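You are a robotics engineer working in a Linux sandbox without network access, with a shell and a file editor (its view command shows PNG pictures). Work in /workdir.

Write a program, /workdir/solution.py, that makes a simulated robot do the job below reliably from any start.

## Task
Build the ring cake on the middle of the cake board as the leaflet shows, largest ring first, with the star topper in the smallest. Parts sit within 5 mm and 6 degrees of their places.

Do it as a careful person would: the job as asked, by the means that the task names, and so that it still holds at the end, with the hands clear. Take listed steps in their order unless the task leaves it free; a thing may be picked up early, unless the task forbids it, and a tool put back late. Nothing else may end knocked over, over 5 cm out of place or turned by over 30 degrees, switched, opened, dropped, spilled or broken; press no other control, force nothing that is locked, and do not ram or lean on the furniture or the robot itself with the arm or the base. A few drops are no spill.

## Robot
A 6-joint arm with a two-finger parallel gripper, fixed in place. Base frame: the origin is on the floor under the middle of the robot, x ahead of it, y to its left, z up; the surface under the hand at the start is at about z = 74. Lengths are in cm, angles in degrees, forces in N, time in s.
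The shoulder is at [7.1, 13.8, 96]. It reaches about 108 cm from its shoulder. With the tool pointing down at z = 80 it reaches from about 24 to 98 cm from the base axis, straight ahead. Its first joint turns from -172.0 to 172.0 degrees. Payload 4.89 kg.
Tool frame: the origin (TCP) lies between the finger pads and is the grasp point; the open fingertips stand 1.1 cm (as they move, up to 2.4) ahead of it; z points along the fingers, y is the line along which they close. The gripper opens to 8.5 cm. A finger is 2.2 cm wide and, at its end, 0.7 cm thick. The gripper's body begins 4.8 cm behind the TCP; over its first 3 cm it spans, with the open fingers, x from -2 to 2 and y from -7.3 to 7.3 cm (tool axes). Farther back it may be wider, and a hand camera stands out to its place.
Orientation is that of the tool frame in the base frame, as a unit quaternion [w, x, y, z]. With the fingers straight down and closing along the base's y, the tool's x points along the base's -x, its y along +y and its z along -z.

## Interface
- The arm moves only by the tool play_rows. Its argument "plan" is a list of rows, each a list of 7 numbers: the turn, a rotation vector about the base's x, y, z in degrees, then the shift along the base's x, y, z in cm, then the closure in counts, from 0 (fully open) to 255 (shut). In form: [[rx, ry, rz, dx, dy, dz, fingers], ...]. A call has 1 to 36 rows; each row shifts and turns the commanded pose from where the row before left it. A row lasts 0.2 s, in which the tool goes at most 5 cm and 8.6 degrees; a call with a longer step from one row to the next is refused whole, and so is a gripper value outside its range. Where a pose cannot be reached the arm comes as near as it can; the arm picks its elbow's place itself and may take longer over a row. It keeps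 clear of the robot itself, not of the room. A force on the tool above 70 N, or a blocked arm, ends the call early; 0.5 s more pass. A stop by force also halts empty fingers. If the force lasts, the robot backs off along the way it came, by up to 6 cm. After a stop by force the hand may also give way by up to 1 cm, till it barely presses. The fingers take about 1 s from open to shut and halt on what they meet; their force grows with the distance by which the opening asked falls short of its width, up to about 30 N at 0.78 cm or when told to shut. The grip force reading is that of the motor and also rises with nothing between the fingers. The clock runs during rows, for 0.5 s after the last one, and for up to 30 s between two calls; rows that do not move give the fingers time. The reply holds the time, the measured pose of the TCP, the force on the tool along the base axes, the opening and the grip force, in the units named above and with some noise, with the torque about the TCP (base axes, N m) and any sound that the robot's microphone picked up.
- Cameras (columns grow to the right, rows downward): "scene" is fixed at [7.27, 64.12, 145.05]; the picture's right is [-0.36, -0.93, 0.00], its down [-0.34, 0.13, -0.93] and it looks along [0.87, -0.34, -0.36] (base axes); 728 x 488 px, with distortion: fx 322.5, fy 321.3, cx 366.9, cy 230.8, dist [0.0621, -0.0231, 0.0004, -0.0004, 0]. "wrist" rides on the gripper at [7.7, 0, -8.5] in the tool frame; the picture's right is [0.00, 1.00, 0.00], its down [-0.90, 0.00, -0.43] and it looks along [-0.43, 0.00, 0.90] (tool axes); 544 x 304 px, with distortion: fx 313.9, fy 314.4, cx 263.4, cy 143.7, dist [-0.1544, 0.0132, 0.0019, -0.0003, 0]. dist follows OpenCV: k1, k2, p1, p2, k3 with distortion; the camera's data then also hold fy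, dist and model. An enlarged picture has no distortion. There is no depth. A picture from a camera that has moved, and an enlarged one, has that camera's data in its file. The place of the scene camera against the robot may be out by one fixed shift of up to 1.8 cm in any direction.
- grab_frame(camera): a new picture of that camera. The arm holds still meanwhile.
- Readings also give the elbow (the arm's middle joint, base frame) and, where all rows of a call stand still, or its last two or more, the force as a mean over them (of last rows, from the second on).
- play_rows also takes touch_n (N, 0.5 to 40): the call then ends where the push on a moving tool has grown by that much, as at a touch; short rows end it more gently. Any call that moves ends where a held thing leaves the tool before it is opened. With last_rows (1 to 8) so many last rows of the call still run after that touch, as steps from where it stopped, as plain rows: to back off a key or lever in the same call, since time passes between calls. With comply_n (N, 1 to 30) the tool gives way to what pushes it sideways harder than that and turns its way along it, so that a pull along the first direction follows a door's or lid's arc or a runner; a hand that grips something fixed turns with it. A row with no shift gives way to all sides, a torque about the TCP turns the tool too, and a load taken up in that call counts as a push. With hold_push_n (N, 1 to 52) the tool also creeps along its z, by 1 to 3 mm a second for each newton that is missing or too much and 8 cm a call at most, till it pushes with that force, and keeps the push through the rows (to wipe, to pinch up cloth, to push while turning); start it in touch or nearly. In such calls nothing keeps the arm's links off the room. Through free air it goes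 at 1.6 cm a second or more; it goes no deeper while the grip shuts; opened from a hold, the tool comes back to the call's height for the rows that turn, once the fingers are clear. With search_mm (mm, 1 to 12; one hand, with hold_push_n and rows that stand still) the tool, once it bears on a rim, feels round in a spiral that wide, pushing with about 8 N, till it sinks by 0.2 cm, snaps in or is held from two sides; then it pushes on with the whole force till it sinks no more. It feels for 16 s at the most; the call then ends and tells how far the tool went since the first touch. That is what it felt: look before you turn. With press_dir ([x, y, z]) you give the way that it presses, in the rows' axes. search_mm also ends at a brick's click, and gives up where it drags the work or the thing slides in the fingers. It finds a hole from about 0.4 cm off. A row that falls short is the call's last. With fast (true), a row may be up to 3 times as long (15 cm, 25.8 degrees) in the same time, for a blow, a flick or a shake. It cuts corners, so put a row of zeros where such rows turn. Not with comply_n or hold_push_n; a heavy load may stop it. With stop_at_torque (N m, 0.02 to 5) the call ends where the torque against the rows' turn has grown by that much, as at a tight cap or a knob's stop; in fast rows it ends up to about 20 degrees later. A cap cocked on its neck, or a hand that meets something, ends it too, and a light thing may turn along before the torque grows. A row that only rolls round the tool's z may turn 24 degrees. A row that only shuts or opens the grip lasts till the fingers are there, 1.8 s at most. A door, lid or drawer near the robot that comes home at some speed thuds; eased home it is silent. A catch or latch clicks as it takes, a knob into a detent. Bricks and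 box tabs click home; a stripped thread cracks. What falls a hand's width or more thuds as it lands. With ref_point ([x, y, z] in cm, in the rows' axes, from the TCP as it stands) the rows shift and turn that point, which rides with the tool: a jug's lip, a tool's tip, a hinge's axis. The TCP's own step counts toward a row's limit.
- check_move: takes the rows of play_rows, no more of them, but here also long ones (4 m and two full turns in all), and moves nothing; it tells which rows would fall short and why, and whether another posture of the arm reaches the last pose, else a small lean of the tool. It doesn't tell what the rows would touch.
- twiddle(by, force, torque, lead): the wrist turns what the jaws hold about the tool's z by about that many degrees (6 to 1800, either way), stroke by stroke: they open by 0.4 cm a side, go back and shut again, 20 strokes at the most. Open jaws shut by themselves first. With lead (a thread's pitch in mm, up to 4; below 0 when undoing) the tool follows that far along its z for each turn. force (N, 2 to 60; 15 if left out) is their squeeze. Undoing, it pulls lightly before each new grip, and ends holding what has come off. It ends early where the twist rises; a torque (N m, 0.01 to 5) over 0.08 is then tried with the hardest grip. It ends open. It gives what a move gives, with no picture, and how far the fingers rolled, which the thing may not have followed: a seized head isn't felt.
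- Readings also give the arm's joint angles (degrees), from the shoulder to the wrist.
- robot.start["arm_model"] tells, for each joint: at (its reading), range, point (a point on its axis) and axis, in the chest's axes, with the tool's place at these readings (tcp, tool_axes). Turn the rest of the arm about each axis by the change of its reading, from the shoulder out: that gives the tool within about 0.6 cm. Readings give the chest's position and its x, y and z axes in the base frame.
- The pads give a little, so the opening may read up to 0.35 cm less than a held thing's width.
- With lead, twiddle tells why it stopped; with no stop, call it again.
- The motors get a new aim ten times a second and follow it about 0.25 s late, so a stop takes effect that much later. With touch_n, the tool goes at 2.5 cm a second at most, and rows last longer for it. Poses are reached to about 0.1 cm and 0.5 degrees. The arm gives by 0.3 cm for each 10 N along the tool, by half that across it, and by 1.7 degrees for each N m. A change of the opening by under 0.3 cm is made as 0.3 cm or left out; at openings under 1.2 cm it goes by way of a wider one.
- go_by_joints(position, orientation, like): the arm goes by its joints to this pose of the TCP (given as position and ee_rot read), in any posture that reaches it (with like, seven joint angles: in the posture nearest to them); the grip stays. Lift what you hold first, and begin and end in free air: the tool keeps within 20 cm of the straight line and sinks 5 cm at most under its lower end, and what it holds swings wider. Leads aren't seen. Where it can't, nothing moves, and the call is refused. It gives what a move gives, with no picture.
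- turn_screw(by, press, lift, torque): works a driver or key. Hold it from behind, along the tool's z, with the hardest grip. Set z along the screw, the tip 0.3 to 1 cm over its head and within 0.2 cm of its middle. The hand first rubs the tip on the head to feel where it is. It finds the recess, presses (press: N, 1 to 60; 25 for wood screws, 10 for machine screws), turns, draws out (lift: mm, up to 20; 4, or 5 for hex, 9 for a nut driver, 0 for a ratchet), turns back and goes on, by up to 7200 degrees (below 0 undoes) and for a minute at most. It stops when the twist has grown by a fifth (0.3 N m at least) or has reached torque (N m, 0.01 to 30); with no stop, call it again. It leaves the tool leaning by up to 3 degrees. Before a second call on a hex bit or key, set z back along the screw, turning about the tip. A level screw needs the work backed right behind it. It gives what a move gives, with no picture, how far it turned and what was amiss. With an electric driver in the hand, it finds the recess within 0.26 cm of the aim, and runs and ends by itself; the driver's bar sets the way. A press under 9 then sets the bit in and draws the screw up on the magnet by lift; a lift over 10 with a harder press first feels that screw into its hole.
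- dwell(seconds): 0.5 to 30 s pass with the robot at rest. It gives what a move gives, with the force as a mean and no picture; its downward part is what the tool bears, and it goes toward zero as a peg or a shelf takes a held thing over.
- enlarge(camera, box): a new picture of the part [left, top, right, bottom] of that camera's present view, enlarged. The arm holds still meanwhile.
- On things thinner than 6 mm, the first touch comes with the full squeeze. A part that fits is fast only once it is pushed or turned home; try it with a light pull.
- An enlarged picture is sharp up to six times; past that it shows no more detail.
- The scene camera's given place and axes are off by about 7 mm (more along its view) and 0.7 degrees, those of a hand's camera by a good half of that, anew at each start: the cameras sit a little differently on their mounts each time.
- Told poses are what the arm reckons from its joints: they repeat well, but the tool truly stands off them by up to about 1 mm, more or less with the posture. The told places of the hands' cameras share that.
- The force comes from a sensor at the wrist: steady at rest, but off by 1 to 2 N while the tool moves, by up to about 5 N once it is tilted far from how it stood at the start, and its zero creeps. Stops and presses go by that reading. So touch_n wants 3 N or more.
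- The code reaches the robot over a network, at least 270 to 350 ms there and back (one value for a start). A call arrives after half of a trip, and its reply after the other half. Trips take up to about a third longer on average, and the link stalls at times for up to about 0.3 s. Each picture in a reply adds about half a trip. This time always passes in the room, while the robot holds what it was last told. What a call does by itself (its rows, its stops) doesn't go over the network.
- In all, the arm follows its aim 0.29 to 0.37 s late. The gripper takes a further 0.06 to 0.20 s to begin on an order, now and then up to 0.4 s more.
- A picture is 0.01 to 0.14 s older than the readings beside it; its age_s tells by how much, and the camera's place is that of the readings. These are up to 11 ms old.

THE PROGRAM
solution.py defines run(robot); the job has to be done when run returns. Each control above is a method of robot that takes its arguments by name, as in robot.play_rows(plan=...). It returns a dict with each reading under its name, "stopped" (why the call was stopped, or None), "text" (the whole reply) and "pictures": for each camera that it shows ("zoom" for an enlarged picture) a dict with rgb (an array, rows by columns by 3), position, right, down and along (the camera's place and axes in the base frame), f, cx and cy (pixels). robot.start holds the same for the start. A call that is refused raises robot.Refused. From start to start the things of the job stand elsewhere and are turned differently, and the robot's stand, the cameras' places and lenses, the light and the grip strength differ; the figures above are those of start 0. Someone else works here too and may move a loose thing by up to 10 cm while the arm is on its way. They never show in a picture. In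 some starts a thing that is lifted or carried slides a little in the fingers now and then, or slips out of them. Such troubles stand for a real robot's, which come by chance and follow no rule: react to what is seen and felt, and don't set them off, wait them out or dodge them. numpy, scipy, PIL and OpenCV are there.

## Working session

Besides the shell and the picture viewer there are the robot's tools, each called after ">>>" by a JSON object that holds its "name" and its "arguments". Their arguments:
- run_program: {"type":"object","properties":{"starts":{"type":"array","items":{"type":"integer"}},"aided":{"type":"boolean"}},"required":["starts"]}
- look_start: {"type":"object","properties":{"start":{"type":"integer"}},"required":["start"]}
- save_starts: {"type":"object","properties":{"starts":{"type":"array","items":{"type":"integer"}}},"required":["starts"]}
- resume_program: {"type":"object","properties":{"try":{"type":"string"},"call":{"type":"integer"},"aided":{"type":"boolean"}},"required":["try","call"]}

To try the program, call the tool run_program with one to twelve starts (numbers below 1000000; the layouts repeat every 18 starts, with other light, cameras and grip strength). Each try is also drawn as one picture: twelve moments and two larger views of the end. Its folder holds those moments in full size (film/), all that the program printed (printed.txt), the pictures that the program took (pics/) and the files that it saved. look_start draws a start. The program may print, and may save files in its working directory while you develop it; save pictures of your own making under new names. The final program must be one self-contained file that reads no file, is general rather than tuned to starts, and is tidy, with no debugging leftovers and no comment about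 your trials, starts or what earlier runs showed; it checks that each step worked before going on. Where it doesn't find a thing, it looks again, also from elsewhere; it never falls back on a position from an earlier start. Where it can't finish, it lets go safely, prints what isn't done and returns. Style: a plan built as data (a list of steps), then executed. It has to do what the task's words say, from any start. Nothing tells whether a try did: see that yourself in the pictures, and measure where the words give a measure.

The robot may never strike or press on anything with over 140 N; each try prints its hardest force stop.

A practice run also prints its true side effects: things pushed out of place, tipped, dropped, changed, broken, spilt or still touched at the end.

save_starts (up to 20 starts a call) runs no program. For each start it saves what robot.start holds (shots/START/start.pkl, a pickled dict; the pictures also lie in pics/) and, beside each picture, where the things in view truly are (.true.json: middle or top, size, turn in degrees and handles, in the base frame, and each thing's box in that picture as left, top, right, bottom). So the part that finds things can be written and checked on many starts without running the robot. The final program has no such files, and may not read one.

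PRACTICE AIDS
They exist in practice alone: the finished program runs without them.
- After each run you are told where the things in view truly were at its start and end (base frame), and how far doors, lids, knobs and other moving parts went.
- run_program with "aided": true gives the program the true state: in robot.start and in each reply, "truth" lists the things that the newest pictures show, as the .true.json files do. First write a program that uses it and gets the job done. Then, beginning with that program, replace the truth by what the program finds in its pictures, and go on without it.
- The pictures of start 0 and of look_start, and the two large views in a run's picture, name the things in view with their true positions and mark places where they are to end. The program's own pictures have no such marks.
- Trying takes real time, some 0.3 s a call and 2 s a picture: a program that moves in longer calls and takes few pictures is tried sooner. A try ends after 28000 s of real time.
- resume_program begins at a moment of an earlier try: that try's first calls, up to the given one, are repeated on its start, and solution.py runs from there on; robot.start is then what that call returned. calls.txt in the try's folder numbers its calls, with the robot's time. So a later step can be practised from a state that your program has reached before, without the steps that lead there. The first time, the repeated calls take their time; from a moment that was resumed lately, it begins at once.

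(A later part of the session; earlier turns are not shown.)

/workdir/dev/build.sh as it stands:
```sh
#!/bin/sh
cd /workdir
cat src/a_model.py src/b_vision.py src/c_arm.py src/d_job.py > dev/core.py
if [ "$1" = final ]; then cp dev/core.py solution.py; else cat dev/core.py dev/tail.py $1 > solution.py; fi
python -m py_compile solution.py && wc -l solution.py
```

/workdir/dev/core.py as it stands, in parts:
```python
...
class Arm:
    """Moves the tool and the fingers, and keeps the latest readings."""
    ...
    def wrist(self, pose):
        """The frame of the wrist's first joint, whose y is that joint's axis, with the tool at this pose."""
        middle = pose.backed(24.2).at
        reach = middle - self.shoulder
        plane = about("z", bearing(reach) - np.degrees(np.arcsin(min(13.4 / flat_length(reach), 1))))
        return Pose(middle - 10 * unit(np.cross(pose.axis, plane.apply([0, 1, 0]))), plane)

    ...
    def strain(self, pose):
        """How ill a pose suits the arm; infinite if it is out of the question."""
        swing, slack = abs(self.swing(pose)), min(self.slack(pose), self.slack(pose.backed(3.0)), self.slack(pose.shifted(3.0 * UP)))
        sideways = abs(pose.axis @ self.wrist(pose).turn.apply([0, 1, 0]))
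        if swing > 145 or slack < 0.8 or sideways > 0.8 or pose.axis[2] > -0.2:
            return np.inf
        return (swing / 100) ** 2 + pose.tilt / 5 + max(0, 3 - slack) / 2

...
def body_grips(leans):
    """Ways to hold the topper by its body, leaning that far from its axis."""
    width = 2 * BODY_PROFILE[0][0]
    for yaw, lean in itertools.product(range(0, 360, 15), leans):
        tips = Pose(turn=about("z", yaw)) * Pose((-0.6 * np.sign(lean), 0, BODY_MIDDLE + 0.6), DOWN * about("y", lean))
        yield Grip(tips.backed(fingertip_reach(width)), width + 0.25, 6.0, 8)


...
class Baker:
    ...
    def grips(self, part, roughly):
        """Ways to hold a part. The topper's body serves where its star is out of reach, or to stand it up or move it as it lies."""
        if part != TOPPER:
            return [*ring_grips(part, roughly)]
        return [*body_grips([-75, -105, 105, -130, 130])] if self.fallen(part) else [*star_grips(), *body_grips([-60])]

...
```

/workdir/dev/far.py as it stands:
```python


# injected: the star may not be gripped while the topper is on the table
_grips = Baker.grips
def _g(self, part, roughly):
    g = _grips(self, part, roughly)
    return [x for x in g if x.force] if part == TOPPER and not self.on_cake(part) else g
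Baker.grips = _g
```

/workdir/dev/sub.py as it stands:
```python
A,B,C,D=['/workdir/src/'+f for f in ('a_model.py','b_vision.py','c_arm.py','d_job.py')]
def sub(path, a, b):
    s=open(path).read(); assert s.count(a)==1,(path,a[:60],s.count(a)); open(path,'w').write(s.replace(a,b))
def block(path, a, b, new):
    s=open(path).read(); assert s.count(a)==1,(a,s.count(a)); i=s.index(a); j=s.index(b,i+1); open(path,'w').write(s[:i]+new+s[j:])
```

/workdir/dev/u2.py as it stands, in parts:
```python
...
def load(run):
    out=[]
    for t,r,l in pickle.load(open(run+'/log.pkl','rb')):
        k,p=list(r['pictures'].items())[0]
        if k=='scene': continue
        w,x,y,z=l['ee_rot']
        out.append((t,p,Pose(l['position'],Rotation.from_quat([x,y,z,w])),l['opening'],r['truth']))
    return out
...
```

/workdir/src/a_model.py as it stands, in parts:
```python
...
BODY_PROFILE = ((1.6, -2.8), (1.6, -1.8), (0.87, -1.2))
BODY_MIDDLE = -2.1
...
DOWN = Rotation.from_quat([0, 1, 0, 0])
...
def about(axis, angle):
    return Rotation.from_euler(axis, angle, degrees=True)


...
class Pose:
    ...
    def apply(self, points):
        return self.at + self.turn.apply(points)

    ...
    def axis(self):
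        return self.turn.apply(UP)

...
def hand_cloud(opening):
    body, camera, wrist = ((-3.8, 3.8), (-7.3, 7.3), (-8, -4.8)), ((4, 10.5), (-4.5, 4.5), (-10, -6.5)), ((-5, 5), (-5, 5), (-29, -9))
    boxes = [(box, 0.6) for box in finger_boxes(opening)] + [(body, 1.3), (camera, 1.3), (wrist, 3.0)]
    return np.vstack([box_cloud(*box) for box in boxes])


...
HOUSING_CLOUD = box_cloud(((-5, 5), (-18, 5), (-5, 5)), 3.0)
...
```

>>> {"name": "run_program", "arguments": {"starts": [109,10,2,15,12,8], "aided": true}}

```text
start 109: the program ran to its end; ended at 1262 s after 671 calls; force stops 0; side effects: none; picture: runs/038_start109/film.png
truly, at the start (base frame, cm): cake board middle [90.0, -18.0, 74.6], turned -90.0 degrees; almond ring middle [99.0, 0.6, 74.7], turned 176.0 degrees; almond ring middle [94.8, -37.5, 74.7], turned 29.0 degrees; almond ring middle [77.0, -33.7, 74.7], turned 94.0 degrees; almond ring middle [82.4, -1.5, 74.7], turned 96.0 degrees; almond ring middle [75.1, -20.0, 74.7], turned 96.0 degrees; almond ring middle [87.3, 12.8, 74.7], turned 6.0 degrees; almond ring middle [70.9, -7.6, 74.7], turned -166.0 degrees; star topper middle [76.0, -47.5, 78.0], turned -157.0 degrees
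truly, at the end (base frame, cm): cake board middle [90.0, -18.0, 74.6], turned -90.0 degrees; almond ring middle [90.1, -17.9, 75.9], turned 162.0 degrees; almond ring middle [90.1, -18.0, 77.4], turned 75.0 degrees; almond ring middle [90.1, -18.0, 78.9], turned 95.0 degrees; almond ring middle [90.0, -18.1, 80.4], turned 94.0 degrees; almond ring middle [90.0, -18.0, 81.9], turned 96.0 degrees; almond ring middle [90.1, -17.9, 83.4], turned 2.0 degrees; almond ring middle [90.1, -17.9, 84.9], turned -166.0 degrees; star topper middle [76.0, -47.5, 78.0], turned -157.0 degrees; topper rest middle [84.5, -45.2, 74.8], turned 0.0 degrees; leaflet middle [118.8, -23.7, 87.3], turned -92.0 degrees
truly, parts that move: brown carton right bottom flap turns from 90 (shut) to 0 (open) degrees: -0 at the start, -0 to -0 on the way, -0 at the end; brown carton back top flap turns from 90 (shut) to 0 (open) degrees: 0 at the start, 0 to 0 on the way, 0 at the end; brown carton back wall turns from 90 (shut) to 0 (open) degrees: 178 at the start, 178 to 178 on the way, 178 at the end; brown carton right wall turns from 90 (shut) to 0 (open) degrees: 2 at the start, 2 to 2 on the way, 2 at the end; brown carton back bottom flap turns from 90 (shut) to 0 (open) degrees: 0 at the start, 0 to 0 on the way, 0 at the end
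Could not set the star topper: there is no room or reach for the hand. Not done: set the star topper; take the hand away.
takes 8 ['play@201:stopped in row 1: the held thing left th', 'set_aside[7]@377:there is no room or reach for the hand', 'set_aside[7]@409:there is no room or reach for the hand', 'set_aside[7]@441:there is no room or reach for the hand', 'set_aside[7]@473:there is no room or reach for the hand', 'set_aside[7]@505:there is no room or reach for the hand', 'set_aside[7]@537:there is no room or reach for the hand', 'set_aside[7]@569:there is no room or reach for the hand', 'set_aside[7]@601:there is no room or reach for the hand', 'set_aside[7]@633:there is no room or reach for the hand', 'set_aside[7]@665:there is no room or reach for the hand'] 1055s

start 10: the program ran to its end; ended at 1076 s after 594 calls; force stops 0; side effects: none; picture: runs/038_start10/film.png
truly, at the start (base frame, cm): cake board middle [40.3, -65.7, 74.6], turned -135.0 degrees; almond ring middle [61.0, -53.4, 74.7], turned -39.0 degrees; almond ring middle [29.6, -81.5, 74.7], turned -21.0 degrees; almond ring middle [18.0, -67.1, 74.7], turned 29.0 degrees; almond ring middle [40.2, -42.5, 74.7], turned 50.0 degrees; almond ring middle [26.2, -55.9, 74.7], turned 79.0 degrees; almond ring middle [51.7, -36.0, 74.7], turned -76.0 degrees; almond ring middle [34.6, -50.8, 74.7], turned 133.0 degrees; star topper middle [15.4, -89.0, 78.0], turned 49.0 degrees; topper rest middle [17.2, -81.1, 74.8], turned -45.0 degrees
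truly, at the end (base frame, cm): cake board middle [40.3, -65.7, 74.6], turned -135.0 degrees; almond ring middle [40.3, -65.7, 75.9], turned -38.0 degrees; almond ring middle [40.4, -65.7, 77.4], turned -20.0 degrees; almond ring middle [40.4, -65.8, 78.9], turned 28.0 degrees; almond ring middle [40.3, -65.7, 80.4], turned 37.0 degrees; almond ring middle [40.3, -65.7, 81.9], turned 80.0 degrees; almond ring middle [40.3, -65.8, 83.4], turned -75.0 degrees; almond ring middle [40.3, -65.8, 84.9], turned 134.0 degrees; star topper middle [15.4, -89.0, 78.0], turned 49.0 degrees; topper rest middle [17.2, -81.1, 74.8], turned -45.0 degrees
truly, parts that move: brown carton right bottom flap turns from 90 (shut) to 0 (open) degrees: -0 at the start, -0 to -0 on the way, -0 at the end; brown carton right wall turns from 90 (shut) to 0 (open) degrees: 2 at the start, 2 to 2 on the way, 2 at the end; brown carton back bottom flap turns from 90 (shut) to 0 (open) degrees: 0 at the start, 0 to 0 on the way, 0 at the end; brown carton back wall turns from 90 (shut) to 0 (open) degrees: 178 at the start, 178 to 178 on the way, 178 at the end; brown carton back top flap turns from 90 (shut) to 0 (open) degrees: 0 at the start, 0 to 0 on the way, 0 at the end
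Could not set the star topper: there is no room or reach for the hand. Not done: set the star topper; take the hand away.
takes 7 ['set_aside[7]@300:there is no room or reach for the hand', 'set_aside[7]@332:there is no room or reach for the hand', 'set_aside[7]@364:there is no room or reach for the hand', 'set_aside[7]@396:there is no room or reach for the hand', 'set_aside[7]@428:there is no room or reach for the hand', 'set_aside[7]@460:there is no room or reach for the hand', 'set_aside[7]@492:there is no room or reach for the hand', 'set_aside[7]@524:there is no room or reach for the hand', 'set_aside[7]@556:there is no room or reach for the hand', 'set_aside[7]@588:there is no room or reach for the hand'] 909s

start 2: the program ran to its end; ended at 1098 s after 591 calls; force stops 0; side effects: none; picture: runs/038_start2/film.png
truly, at the start (base frame, cm): cake board middle [85.0, -13.0, 74.6], turned -90.0 degrees; almond ring middle [92.8, 6.7, 74.7], turned -9.0 degrees; almond ring middle [90.2, -35.8, 74.7], turned 3.0 degrees; almond ring middle [73.0, -30.5, 74.7], turned 62.0 degrees; almond ring middle [76.4, 4.7, 74.7], turned 114.0 degrees; almond ring middle [68.0, -16.0, 74.7], turned 124.0 degrees; almond ring middle [71.5, 17.4, 74.7], turned -88.0 degrees; almond ring middle [65.2, -3.8, 74.7], turned 177.0 degrees; star topper middle [78.5, -47.5, 78.0], turned 168.0 degrees; topper rest middle [79.5, -40.2, 74.8], turned 0.0 degrees
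truly, at the end (base frame, cm): cake board middle [85.0, -13.0, 74.6], turned -90.0 degrees; almond ring middle [85.2, -13.0, 75.9], turned -10.0 degrees; almond ring middle [85.0, -13.1, 77.4], turned 3.0 degrees; almond ring middle [85.1, -13.0, 78.9], turned 61.0 degrees; almond ring middle [85.0, -12.9, 80.4], turned 115.0 degrees; almond ring middle [85.1, -13.0, 81.9], turned 124.0 degrees; almond ring middle [85.1, -12.9, 83.4], turned -89.0 degrees; almond ring middle [85.1, -13.0, 84.9], turned 177.0 degrees; star topper middle [78.5, -47.5, 78.0], turned 168.0 degrees; topper rest middle [79.5, -40.2, 74.8], turned 0.0 degrees
truly, parts that move: brown carton back bottom flap turns from 90 (shut) to 0 (open) degrees: 0 at the start, 0 to 0 on the way, 0 at the end; brown carton back wall turns from 90 (shut) to 0 (open) degrees: 178 at the start, 178 to 178 on the way, 178 at the end; brown carton back top flap turns from 90 (shut) to 0 (open) degrees: 0 at the start, 0 to 0 on the way, 0 at the end; brown carton right wall turns from 90 (shut) to 0 (open) degrees: 2 at the start, 2 to 2 on the way, 2 at the end
Could not set the star topper: there is no room or reach for the hand. Not done: set the star topper; take the hand away.
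takes 7 ['set_aside[7]@297:there is no room or reach for the hand', 'set_aside[7]@329:there is no room or reach for the hand', 'set_aside[7]@361:there is no room or reach for the hand', 'set_aside[7]@393:there is no room or reach for the hand', 'set_aside[7]@425:there is no room or reach for the hand', 'set_aside[7]@457:there is no room or reach for the hand', 'set_aside[7]@489:there is no room or reach for the hand', 'set_aside[7]@521:there is no room or reach for the hand', 'set_aside[7]@553:there is no room or reach for the hand', 'set_aside[7]@585:there is no room or reach for the hand'] 917s

start 15: the program ran to its end; ended at 1135 s after 606 calls; force stops 0; side effects: none; picture: runs/038_start15/film.png
truly, at the start (base frame, cm): cake board middle [85.1, -11.6, 74.6], turned -91.0 degrees; almond ring middle [89.9, 7.8, 74.7], turned -9.0 degrees; almond ring middle [90.4, -31.9, 74.7], turned 43.0 degrees; almond ring middle [70.9, -32.1, 74.7], turned 83.0 degrees; almond ring middle [73.0, 3.5, 74.7], turned 93.0 degrees; almond ring middle [67.8, -17.9, 74.7], turned 119.0 degrees; almond ring middle [76.2, 13.8, 74.7], turned 167.0 degrees; almond ring middle [69.0, -7.5, 74.7], turned 174.0 degrees; star topper middle [77.6, -46.0, 78.0], turned 7.0 degrees
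truly, at the end (base frame, cm): cake board middle [85.1, -11.6, 74.6], turned -91.0 degrees; almond ring middle [85.3, -11.7, 76.0], turned -12.0 degrees; almond ring middle [85.2, -11.5, 77.4], turned 45.0 degrees; almond ring middle [85.3, -11.6, 78.9], turned 82.0 degrees; almond ring middle [85.2, -11.6, 80.4], turned 91.0 degrees; almond ring middle [85.2, -11.6, 81.9], turned 120.0 degrees; almond ring middle [85.3, -11.6, 83.4], turned 170.0 degrees; almond ring middle [85.3, -11.6, 84.9], turned 174.0 degrees; star topper middle [77.6, -46.0, 78.0], turned 7.0 degrees; topper rest middle [79.5, -40.2, 74.8], turned 0.0 degrees; leaflet middle [110.7, -17.2, 87.3], turned -88.0 degrees
truly, parts that move: brown carton right bottom flap turns from 90 (shut) to 0 (open) degrees: -0 at the start, -0 to -0 on the way, -0 at the end; brown carton back wall turns from 90 (shut) to 0 (open) degrees: 178 at the start, 178 to 178 on the way, 178 at the end; brown carton back bottom flap turns from 90 (shut) to 0 (open) degrees: 0 at the start, 0 to 0 on the way, 0 at the end; brown carton back top flap turns from 90 (shut) to 0 (open) degrees: 0 at the start, 0 to 0 on the way, 0 at the end; brown carton right wall turns from 90 (shut) to 0 (open) degrees: 2 at the start, 2 to 2 on the way, 2 at the end; brown carton right top flap turns from 90 (shut) to 0 (open) degrees: -0 at the start, -0 to -0 on the way, -0 at the end
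Could not set the star topper: there is no room or reach for the hand. Not done: set the star topper; take the hand away.
takes 7 ['set_aside[7]@312:there is no room or reach for the hand', 'set_aside[7]@344:there is no room or reach for the hand', 'set_aside[7]@376:there is no room or reach for the hand', 'set_aside[7]@408:there is no room or reach for the hand', 'set_aside[7]@440:there is no room or reach for the hand', 'set_aside[7]@472:there is no room or reach for the hand', 'set_aside[7]@504:there is no room or reach for the hand', 'set_aside[7]@536:there is no room or reach for the hand', 'set_aside[7]@568:there is no room or reach for the hand', 'set_aside[7]@600:there is no room or reach for the hand'] 960s

start 12: the program ran to its end; ended at 1193 s after 649 calls; force stops 0; side effects: none; picture: runs/038_start12/film.png
truly, at the start (base frame, cm): cake board middle [82.3, -16.9, 74.6], turned -90.0 degrees; almond ring middle [86.9, 5.3, 74.7], turned 1.0 degrees; almond ring middle [85.9, -39.6, 74.7], turned 24.0 degrees; almond ring middle [64.9, -35.0, 74.7], turned 71.0 degrees; almond ring middle [66.6, -2.5, 74.7], turned 0.0 degrees; almond ring middle [63.0, -21.0, 74.7], turned 124.0 degrees; almond ring middle [70.8, 11.8, 74.7], turned 153.0 degrees; almond ring middle [62.0, -11.5, 74.7], turned -174.0 degrees; star topper middle [66.0, -48.4, 78.0], turned 133.0 degrees; red tape gun middle [75.4, 25.0, 76.9], turned 0.0 degrees
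truly, at the end (base frame, cm): cake board middle [82.3, -16.9, 74.6], turned -90.0 degrees; almond ring middle [82.3, -16.9, 75.9], turned 1.0 degrees; almond ring middle [82.3, -16.9, 77.4], turned 24.0 degrees; almond ring middle [82.3, -16.9, 78.9], turned 71.0 degrees; almond ring middle [82.3, -16.9, 80.4], turned 0.0 degrees; almond ring middle [82.4, -16.9, 81.9], turned 123.0 degrees; almond ring middle [82.4, -16.9, 83.4], turned 150.0 degrees; almond ring middle [82.4, -16.9, 84.9], turned -174.0 degrees; star topper middle [66.0, -48.4, 78.0], turned 133.0 degrees; topper rest middle [74.5, -45.2, 74.8], turned 0.0 degrees; leaflet middle [109.7, -21.3, 87.3], turned -90.0 degrees
truly, parts that move: brown carton right bottom flap turns from 90 (shut) to 0 (open) degrees: -0 at the start, -0 to -0 on the way, -0 at the end; brown carton right wall turns from 90 (shut) to 0 (open) degrees: 2 at the start, 2 to 2 on the way, 2 at the end; brown carton right top flap turns from 90 (shut) to 0 (open) degrees: -0 at the start, -0 to -0 on the way, -0 at the end; brown carton back wall turns from 90 (shut) to 0 (open) degrees: 178 at the start, 178 to 178 on the way, 178 at the end; brown carton back bottom flap turns from 90 (shut) to 0 (open) degrees: 0 at the start, 0 to 0 on the way, 0 at the end; brown carton back top flap turns from 90 (shut) to 0 (open) degrees: 0 at the start, 0 to 0 on the way, 0 at the end
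Could not set the star topper: there is no room or reach for the hand. Not done: set the star topper; take the hand away.
takes 8 ['play@62:stopped in row 5: the held thing left th', 'set_aside[7]@355:there is no room or reach for the hand', 'set_aside[7]@387:there is no room or reach for the hand', 'set_aside[7]@419:there is no room or reach for the hand', 'set_aside[7]@451:there is no room or reach for the hand', 'set_aside[7]@483:there is no room or reach for the hand', 'set_aside[7]@515:there is no room or reach for the hand', 'set_aside[7]@547:there is no room or reach for the hand', 'set_aside[7]@579:there is no room or reach for the hand', 'set_aside[7]@611:there is no room or reach for the hand', 'set_aside[7]@643:there is no room or reach for the hand'] 1012s

start 8: the program ran to its end; ended at 1261 s after 660 calls; force stops 0; side effects: none; picture: runs/038_start8/film.png
truly, at the start (base frame, cm): cake board middle [77.9, -22.2, 74.6], turned -86.0 degrees; almond ring middle [79.7, -4.7, 74.7], turned 0.0 degrees; almond ring middle [82.0, -43.1, 74.7], turned -8.0 degrees; almond ring middle [63.0, -40.5, 74.7], turned 62.0 degrees; almond ring middle [59.5, -7.1, 74.7], turned 92.0 degrees; almond ring middle [58.0, -26.0, 74.7], turned 124.0 degrees; almond ring middle [61.8, 5.0, 74.7], turned 139.0 degrees; almond ring middle [54.9, -16.4, 74.7], turned -178.0 degrees; star topper middle [62.3, -58.2, 78.0], turned -94.0 degrees; topper rest middle [69.5, -50.2, 74.8], turned 0.0 degrees
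truly, at the end (base frame, cm): cake board middle [77.9, -22.2, 74.6], turned -86.0 degrees; almond ring middle [78.0, -22.1, 75.9], turned 0.0 degrees; almond ring middle [78.1, -22.2, 77.4], turned -8.0 degrees; almond ring middle [78.0, -22.0, 78.9], turned 62.0 degrees; almond ring middle [77.9, -22.1, 80.4], turned 92.0 degrees; almond ring middle [78.0, -22.2, 81.9], turned 124.0 degrees; almond ring middle [77.9, -22.1, 83.4], turned 134.0 degrees; almond ring middle [77.9, -22.1, 84.9], turned -179.0 degrees; star topper middle [62.3, -58.2, 78.0], turned -94.0 degrees; topper rest middle [69.5, -50.2, 74.8], turned 0.0 degrees; leaflet middle [102.8, -16.1, 87.3], turned -88.0 degrees
truly, parts that move: brown carton right wall turns from 90 (shut) to 0 (open) degrees: 2 at the start, 2 to 2 on the way, 2 at the end; brown carton right bottom flap turns from 90 (shut) to 0 (open) degrees: -0 at the start, -0 to -0 on the way, -0 at the end; brown carton right top flap turns from 90 (shut) to 0 (open) degrees: -0 at the start, -0 to -0 on the way, -0 at the end; brown carton back wall turns from 90 (shut) to 0 (open) degrees: 178 at the start, 178 to 178 on the way, 178 at the end; brown carton back bottom flap turns from 90 (shut) to 0 (open) degrees: 0 at the start, 0 to 0 on the way, 0 at the end; brown carton back top flap turns from 90 (shut) to 0 (open) degrees: 0 at the start, 0 to 0 on the way, 0 at the end
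Could not set the star topper: there is no room or reach for the hand. Not done: set the star topper; take the hand away.
takes 8 ['set_aside[7]@366:there is no room or reach for the hand', 'set_aside[7]@398:there is no room or reach for the hand', 'set_aside[7]@430:there is no room or reach for the hand', 'set_aside[7]@462:there is no room or reach for the hand', 'set_aside[7]@494:there is no room or reach for the hand', 'set_aside[7]@526:there is no room or reach for the hand', 'set_aside[7]@558:there is no room or reach for the hand', 'set_aside[7]@590:there is no room or reach for the hand', 'set_aside[7]@622:there is no room or reach for the hand', 'set_aside[7]@654:there is no room or reach for the hand'] 1058s
```

```bash
cd /workdir; cat > /tmp/r.py <<'EOF'
import sys,glob,json; sys.path.insert(0,'/workdir/dev')
from ld import *
class R: start=pickle.load(open('/workdir/shots/1/start.pkl','rb'))
arm=Arm(R); cloud=hand_cloud(6.0)
for lean in (-75,-60,-50,-45,-40,-30,30,40,45,50,60):
    th=Pose((6+85,0,78))
    rows=[]
    for g in body_grips([lean]):
        t=th*g.tool; s=arm.strain(t)
        if s<np.inf: rows.append((round(t.yaw), round(s,1), round(t.apply(cloud)[:,2].min()-74,1), round(arm.wrist(t).apply(HOUSING_CLOUD)[:,2].min()-74,1), round(t.axis[0],2)))
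    print(lean, rows[::3])
EOF
python /tmp/r.py
```

```text
-75 [(0, 15.0, -5.3, -5.2, 0.97), (-45, 15.2, -5.3, -4.9, 0.68)]
-60 [(0, 12.0, -2.1, 2.2, 0.87), (90, 13.1, -2.1, 16.5, 0.0), (-30, 12.1, -2.1, 2.5, 0.75)]
-50 [(0, 10.0, 0.2, 7.0, 0.77), (45, 10.2, 0.2, 10.4, 0.54), (90, 10.8, 0.2, 18.7, 0.0), (-60, 10.4, 0.2, 9.8, 0.38), (-15, 10.0, 0.2, 7.0, 0.74)]
-45 [(0, 9.0, 1.4, 9.3, 0.71), (45, 9.2, 1.4, 12.5, 0.5), (90, 9.8, 1.4, 19.7, 0.0), (-60, 9.4, 1.4, 12.1, 0.35), (-15, 9.0, 1.4, 9.3, 0.68)]
-40 [(0, 8.0, 2.1, 11.6, 0.64), (45, 8.2, 2.1, 14.5, 0.45), (90, 8.8, 2.1, 20.7, 0.0), (-75, 8.6, 2.1, 16.0, 0.17), (-30, 8.1, 2.1, 11.9, 0.56)]
-30 [(0, 6.0, 2.3, 15.6, 0.5), (45, 6.2, 2.3, 17.9, 0.35), (90, 6.8, 2.3, 22.3, 0.0), (-90, 6.8, 2.3, 20.5, -0.0), (-45, 6.2, 2.3, 16.6, 0.35)]
30 [(75, 6.7, 2.3, 22.0, -0.13), (-240, 7.4, 2.3, 17.7, 0.25), (-120, 7.4, 2.3, 19.3, 0.25), (-75, 6.9, 2.3, 23.5, -0.13)]
40 [(75, 9.6, 2.1, 20.2, -0.17), (-240, 9.4, 2.1, 14.1, 0.32), (-120, 9.4, 2.1, 16.5, 0.32)]
45 [(90, 9.8, 2.0, 16.9, -0.0), (-225, 10.8, 2.0, 10.5, 0.5), (-105, 10.1, 2.0, 17.5, 0.18)]
50 [(90, 10.8, 1.9, 15.5, -0.0), (-225, 11.8, 1.9, 8.2, 0.54), (-105, 11.1, 1.9, 16.2, 0.2)]
60 [(-240, 13.4, 1.7, 4.9, 0.43)]
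```

```bash
cd /workdir; cat > /tmp/e.py <<'EOF'
import sys; sys.path.insert(0,'/workdir/dev')
from sub import *
sub(D,'''        tips = Pose(turn=about("z", yaw)) * Pose((-0.6 * np.sign(lean), 0, BODY_MIDDLE + 0.6), DOWN * about("y", lean))
''','''        height = BODY_PROFILE[0][1] + 0.24 + 1.1 * abs(np.sin(np.radians(lean)))
        tips = Pose(turn=about("z", yaw)) * Pose((-0.6 * np.sign(lean), 0, height), DOWN * about("y", lean))
''')
sub(D,"body_grips([-60])","body_grips([-40])")
EOF
python /tmp/e.py; dev/build.sh dev/far.py
```

```text
1516 solution.py
```

>>> {"name": "run_program", "arguments": {"starts": [109,10,2,15,12,8], "aided": true}}

```text
start 109: the program ran to its end; ended at 805 s after 419 calls; force stops 0; side effects: none; picture: runs/039_start109/film.png
truly, at the start (base frame, cm): cake board middle [90.0, -18.0, 74.6], turned -90.0 degrees; almond ring middle [99.0, 0.6, 74.7], turned 176.0 degrees; almond ring middle [94.8, -37.5, 74.7], turned 29.0 degrees; almond ring middle [77.0, -33.7, 74.7], turned 94.0 degrees; almond ring middle [82.4, -1.5, 74.7], turned 96.0 degrees; almond ring middle [75.1, -20.0, 74.7], turned 96.0 degrees; almond ring middle [87.3, 12.8, 74.7], turned 6.0 degrees; almond ring middle [70.9, -7.6, 74.7], turned -166.0 degrees; star topper middle [76.0, -47.5, 78.0], turned -157.0 degrees
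truly, at the end (base frame, cm): cake board middle [90.0, -18.0, 74.6], turned -90.0 degrees; almond ring middle [90.1, -18.0, 75.9], turned 162.0 degrees; almond ring middle [89.9, -18.0, 77.4], turned 75.0 degrees; almond ring middle [90.1, -18.0, 78.9], turned 94.0 degrees; almond ring middle [90.1, -18.0, 80.4], turned 86.0 degrees; almond ring middle [90.0, -18.0, 81.9], turned 95.0 degrees; almond ring middle [90.1, -17.9, 83.4], turned 7.0 degrees; almond ring middle [89.9, -18.1, 84.9], turned -166.0 degrees; star topper middle [89.8, -18.1, 88.5], turned -90.0 degrees; topper rest middle [84.5, -45.2, 74.8], turned 0.0 degrees
truly, parts that move: brown carton right bottom flap turns from 90 (shut) to 0 (open) degrees: -0 at the start, -0 to -0 on the way, -0 at the end; brown carton back top flap turns from 90 (shut) to 0 (open) degrees: 0 at the start, 0 to 0 on the way, 0 at the end; brown carton back wall turns from 90 (shut) to 0 (open) degrees: 178 at the start, 178 to 178 on the way, 178 at the end; brown carton right wall turns from 90 (shut) to 0 (open) degrees: 2 at the start, 2 to 2 on the way, 2 at the end; brown carton back bottom flap turns from 90 (shut) to 0 (open) degrees: 0 at the start, 0 to 0 on the way, 0 at the end
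The ring cake is built.
takes 9 ['play@200:stopped in row 7: the held thing left th'] 723s

start 10: the program ran to its end; ended at 640 s after 347 calls; force stops 0; side effects: none; picture: runs/039_start10/film.png
truly, at the start (base frame, cm): cake board middle [40.3, -65.7, 74.6], turned -135.0 degrees; almond ring middle [61.0, -53.4, 74.7], turned -39.0 degrees; almond ring middle [29.6, -81.5, 74.7], turned -21.0 degrees; almond ring middle [18.0, -67.1, 74.7], turned 29.0 degrees; almond ring middle [40.2, -42.5, 74.7], turned 50.0 degrees; almond ring middle [26.2, -55.9, 74.7], turned 79.0 degrees; almond ring middle [51.7, -36.0, 74.7], turned -76.0 degrees; almond ring middle [34.6, -50.8, 74.7], turned 133.0 degrees; star topper middle [15.4, -89.0, 78.0], turned 49.0 degrees; topper rest middle [17.2, -81.1, 74.8], turned -45.0 degrees
truly, at the end (base frame, cm): cake board middle [40.3, -65.7, 74.6], turned -135.0 degrees; almond ring middle [40.3, -65.8, 75.9], turned -39.0 degrees; almond ring middle [40.3, -65.7, 77.4], turned -20.0 degrees; almond ring middle [40.4, -65.8, 78.9], turned 29.0 degrees; almond ring middle [40.4, -65.8, 80.4], turned 35.0 degrees; almond ring middle [40.4, -65.7, 81.9], turned 80.0 degrees; almond ring middle [40.4, -65.7, 83.4], turned -76.0 degrees; almond ring middle [40.2, -65.8, 84.9], turned 134.0 degrees; star topper middle [40.2, -65.8, 88.5], turned 49.0 degrees; topper rest middle [17.2, -81.1, 74.8], turned -45.0 degrees
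truly, parts that move: brown carton right bottom flap turns from 90 (shut) to 0 (open) degrees: -0 at the start, -0 to -0 on the way, -0 at the end; brown carton right wall turns from 90 (shut) to 0 (open) degrees: 2 at the start, 2 to 2 on the way, 2 at the end; brown carton back bottom flap turns from 90 (shut) to 0 (open) degrees: 0 at the start, 0 to 0 on the way, 0 at the end; brown carton back wall turns from 90 (shut) to 0 (open) degrees: 178 at the start, 178 to 178 on the way, 178 at the end; brown carton back top flap turns from 90 (shut) to 0 (open) degrees: 0 at the start, 0 to 0 on the way, 0 at the end
The ring cake is built.
takes 8 [] 564s

start 2: the program ran to its end; ended at 642 s after 335 calls; force stops 0; side effects: none; picture: runs/039_start2/film.png
truly, at the start (base frame, cm): cake board middle [85.0, -13.0, 74.6], turned -90.0 degrees; almond ring middle [92.8, 6.7, 74.7], turned -9.0 degrees; almond ring middle [90.2, -35.8, 74.7], turned 3.0 degrees; almond ring middle [73.0, -30.5, 74.7], turned 62.0 degrees; almond ring middle [76.4, 4.7, 74.7], turned 114.0 degrees; almond ring middle [68.0, -16.0, 74.7], turned 124.0 degrees; almond ring middle [71.5, 17.4, 74.7], turned -88.0 degrees; almond ring middle [65.2, -3.8, 74.7], turned 177.0 degrees; star topper middle [78.5, -47.5, 78.0], turned 168.0 degrees; topper rest middle [79.5, -40.2, 74.8], turned 0.0 degrees
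truly, at the end (base frame, cm): cake board middle [85.0, -13.0, 74.6], turned -90.0 degrees; almond ring middle [85.2, -13.1, 75.9], turned -11.0 degrees; almond ring middle [85.1, -13.1, 77.4], turned 4.0 degrees; almond ring middle [85.1, -13.0, 78.9], turned 62.0 degrees; almond ring middle [85.0, -13.0, 80.4], turned 115.0 degrees; almond ring middle [85.1, -13.1, 81.9], turned 124.0 degrees; almond ring middle [85.1, -13.1, 83.4], turned -89.0 degrees; almond ring middle [85.1, -13.3, 84.9], turned 177.0 degrees; star topper middle [85.0, -13.4, 88.5], turned -89.0 degrees; topper rest middle [79.5, -40.2, 74.8], turned 0.0 degrees
truly, parts that move: brown carton back bottom flap turns from 90 (shut) to 0 (open) degrees: 0 at the start, 0 to 0 on the way, 0 at the end; brown carton back wall turns from 90 (shut) to 0 (open) degrees: 178 at the start, 178 to 178 on the way, 178 at the end; brown carton back top flap turns from 90 (shut) to 0 (open) degrees: 0 at the start, 0 to 0 on the way, 0 at the end; brown carton right bottom flap turns from 90 (shut) to 0 (open) degrees: -0 at the start, -0 to -0 on the way, -0 at the end; brown carton right wall turns from 90 (shut) to 0 (open) degrees: 2 at the start, 2 to 2 on the way, 2 at the end
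The ring cake is built.
takes 8 [] 555s

start 15: the program ran to its end; ended at 834 s after 429 calls; force stops 0; side effects: none; picture: runs/039_start15/film.png
truly, at the start (base frame, cm): cake board middle [85.1, -11.6, 74.6], turned -91.0 degrees; almond ring middle [89.9, 7.8, 74.7], turned -9.0 degrees; almond ring middle [90.4, -31.9, 74.7], turned 43.0 degrees; almond ring middle [70.9, -32.1, 74.7], turned 83.0 degrees; almond ring middle [73.0, 3.5, 74.7], turned 93.0 degrees; almond ring middle [67.8, -17.9, 74.7], turned 119.0 degrees; almond ring middle [76.2, 13.8, 74.7], turned 167.0 degrees; almond ring middle [69.0, -7.5, 74.7], turned 174.0 degrees; star topper middle [77.6, -46.0, 78.0], turned 7.0 degrees
truly, at the end (base frame, cm): cake board middle [85.1, -11.6, 74.6], turned -91.0 degrees; almond ring middle [85.3, -11.6, 75.9], turned -11.0 degrees; almond ring middle [85.2, -11.6, 77.4], turned 45.0 degrees; almond ring middle [85.2, -11.6, 78.9], turned 80.0 degrees; almond ring middle [85.2, -11.6, 80.4], turned 91.0 degrees; almond ring middle [85.2, -11.6, 81.9], turned 120.0 degrees; almond ring middle [85.2, -11.6, 83.4], turned 169.0 degrees; almond ring middle [85.2, -11.6, 84.9], turned 174.0 degrees; star topper middle [85.2, -11.5, 88.5], turned 85.0 degrees
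truly, parts that move: brown carton right bottom flap turns from 90 (shut) to 0 (open) degrees: -0 at the start, -0 to -0 on the way, -0 at the end; brown carton right wall turns from 90 (shut) to 0 (open) degrees: 2 at the start, 2 to 2 on the way, 2 at the end; brown carton right top flap turns from 90 (shut) to 0 (open) degrees: -0 at the start, -0 to -0 on the way, -0 at the end; brown carton back wall turns from 90 (shut) to 0 (open) degrees: 178 at the start, 178 to 178 on the way, 178 at the end; brown carton back bottom flap turns from 90 (shut) to 0 (open) degrees: 0 at the start, 0 to 0 on the way, 0 at the end; brown carton back top flap turns from 90 (shut) to 0 (open) degrees: 0 at the start, 0 to 0 on the way, 0 at the end
The ring cake is built.
takes 10 ['play@121:stopped in row 6: the held thing left th', 'check_part[2]@195:the part is not where it was'] 708s

start 12: the program ran to its end; ended at 2874 s after 1503 calls; force stops 0; side effects: none; picture: runs/039_start12/film.png
truly, at the start (base frame, cm): cake board middle [82.3, -16.9, 74.6], turned -90.0 degrees; almond ring middle [86.9, 5.3, 74.7], turned 1.0 degrees; almond ring middle [85.9, -39.6, 74.7], turned 24.0 degrees; almond ring middle [64.9, -35.0, 74.7], turned 71.0 degrees; almond ring middle [66.6, -2.5, 74.7], turned 0.0 degrees; almond ring middle [63.0, -21.0, 74.7], turned 124.0 degrees; almond ring middle [70.8, 11.8, 74.7], turned 153.0 degrees; almond ring middle [62.0, -11.5, 74.7], turned -174.0 degrees; star topper middle [66.0, -48.4, 78.0], turned 133.0 degrees; red tape gun middle [75.4, 25.0, 76.9], turned 0.0 degrees
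truly, at the end (base frame, cm): cake board middle [82.3, -17.0, 74.6], turned -90.0 degrees; almond ring middle [82.3, -17.1, 75.9], turned -15.0 degrees; almond ring middle [82.3, -16.9, 77.4], turned 23.0 degrees; almond ring middle [82.3, -16.8, 78.9], turned 100.0 degrees; almond ring middle [82.4, -17.0, 80.4], turned -30.0 degrees; almond ring middle [85.1, -22.5, 78.9], turned 157.0 degrees; almond ring middle [82.4, -17.1, 81.6], turned 121.0 degrees; almond ring middle [91.1, -26.4, 74.7], turned 68.0 degrees; star topper middle [68.9, 11.3, 78.0], turned -139.0 degrees; topper rest middle [74.5, -45.2, 74.8], turned 0.0 degrees; leaflet middle [109.7, -21.3, 87.3], turned -90.0 degrees
truly, parts that move: brown carton right bottom flap turns from 90 (shut) to 0 (open) degrees: -0 at the start, -0 to -0 on the way, -0 at the end; brown carton right wall turns from 90 (shut) to 0 (open) degrees: 2 at the start, 2 to 2 on the way, 2 at the end; brown carton right top flap turns from 90 (shut) to 0 (open) degrees: -0 at the start, -0 to -0 on the way, -0 at the end; brown carton back wall turns from 90 (shut) to 0 (open) degrees: 178 at the start, 178 to 178 on the way, 178 at the end; brown carton back bottom flap turns from 90 (shut) to 0 (open) degrees: 0 at the start, 0 to 0 on the way, 0 at the end; brown carton back top flap turns from 90 (shut) to 0 (open) degrees: 0 at the start, 0 to 0 on the way, 0 at the end
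Could not set the star topper: the part is not to be seen. Not done: set the star topper; take the hand away.
takes 20 ['play@65:stopped in row 11: the held thing left t', 'pinch[2.0]@145:the fingers found nothing to hold', 'play@214:stopped in row 4: the held thing left th', 'play@455:stopped in row 5: the held thing left th', 'play@555:stopped in row 5: the held thing left th', 'pinch[5.35]@782:the fingers found nothing to hold', 'inspect_cake@814:a part has left the stack', 'inspect_cake@973:a part has left the stack', 'take[3]@1057:a finger touched something on its way in', 'take[3]@1125:a finger touched something on its way in', 'take[3]@1209:a finger touched something on its way in', 'build[7]@1289:the part is not to be seen', 'build[7]@1369:the part is not to be seen', 'build[7]@1433:the part is not to be seen', 'build[7]@1497:the part is not to be seen'] 2389s

start 8: the program ran to its end; ended at 783 s after 396 calls; force stops 0; side effects: none; picture: runs/039_start8/film.png
truly, at the start (base frame, cm): cake board middle [77.9, -22.2, 74.6], turned -86.0 degrees; almond ring middle [79.7, -4.7, 74.7], turned 0.0 degrees; almond ring middle [82.0, -43.1, 74.7], turned -8.0 degrees; almond ring middle [63.0, -40.5, 74.7], turned 62.0 degrees; almond ring middle [59.5, -7.1, 74.7], turned 92.0 degrees; almond ring middle [58.0, -26.0, 74.7], turned 124.0 degrees; almond ring middle [61.8, 5.0, 74.7], turned 139.0 degrees; almond ring middle [54.9, -16.4, 74.7], turned -178.0 degrees; star topper middle [62.3, -58.2, 78.0], turned -94.0 degrees; topper rest middle [69.5, -50.2, 74.8], turned 0.0 degrees
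truly, at the end (base frame, cm): cake board middle [77.9, -22.2, 74.6], turned -86.0 degrees; almond ring middle [78.0, -22.1, 75.9], turned 0.0 degrees; almond ring middle [78.1, -22.2, 77.4], turned -9.0 degrees; almond ring middle [78.0, -22.2, 78.9], turned 62.0 degrees; almond ring middle [78.0, -22.2, 80.4], turned 91.0 degrees; almond ring middle [78.1, -22.1, 81.9], turned 124.0 degrees; almond ring middle [78.0, -22.1, 83.4], turned 172.0 degrees; almond ring middle [77.9, -21.9, 84.9], turned -179.0 degrees; star topper middle [77.9, -21.8, 88.5], turned -91.0 degrees; topper rest middle [69.5, -50.2, 74.8], turned 0.0 degrees
truly, parts that move: brown carton right wall turns from 90 (shut) to 0 (open) degrees: 2 at the start, 2 to 2 on the way, 2 at the end; brown carton right bottom flap turns from 90 (shut) to 0 (open) degrees: -0 at the start, -0 to -0 on the way, -0 at the end; brown carton right top flap turns from 90 (shut) to 0 (open) degrees: -0 at the start, -0 to -0 on the way, -0 at the end; brown carton back wall turns from 90 (shut) to 0 (open) degrees: 178 at the start, 178 to 178 on the way, 178 at the end; brown carton back bottom flap turns from 90 (shut) to 0 (open) degrees: 0 at the start, 0 to 0 on the way, 0 at the end; brown carton back top flap turns from 90 (shut) to 0 (open) degrees: 0 at the start, 0 to 0 on the way, 0 at the end
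The ring cake is built.
takes 9 [] 675s
```

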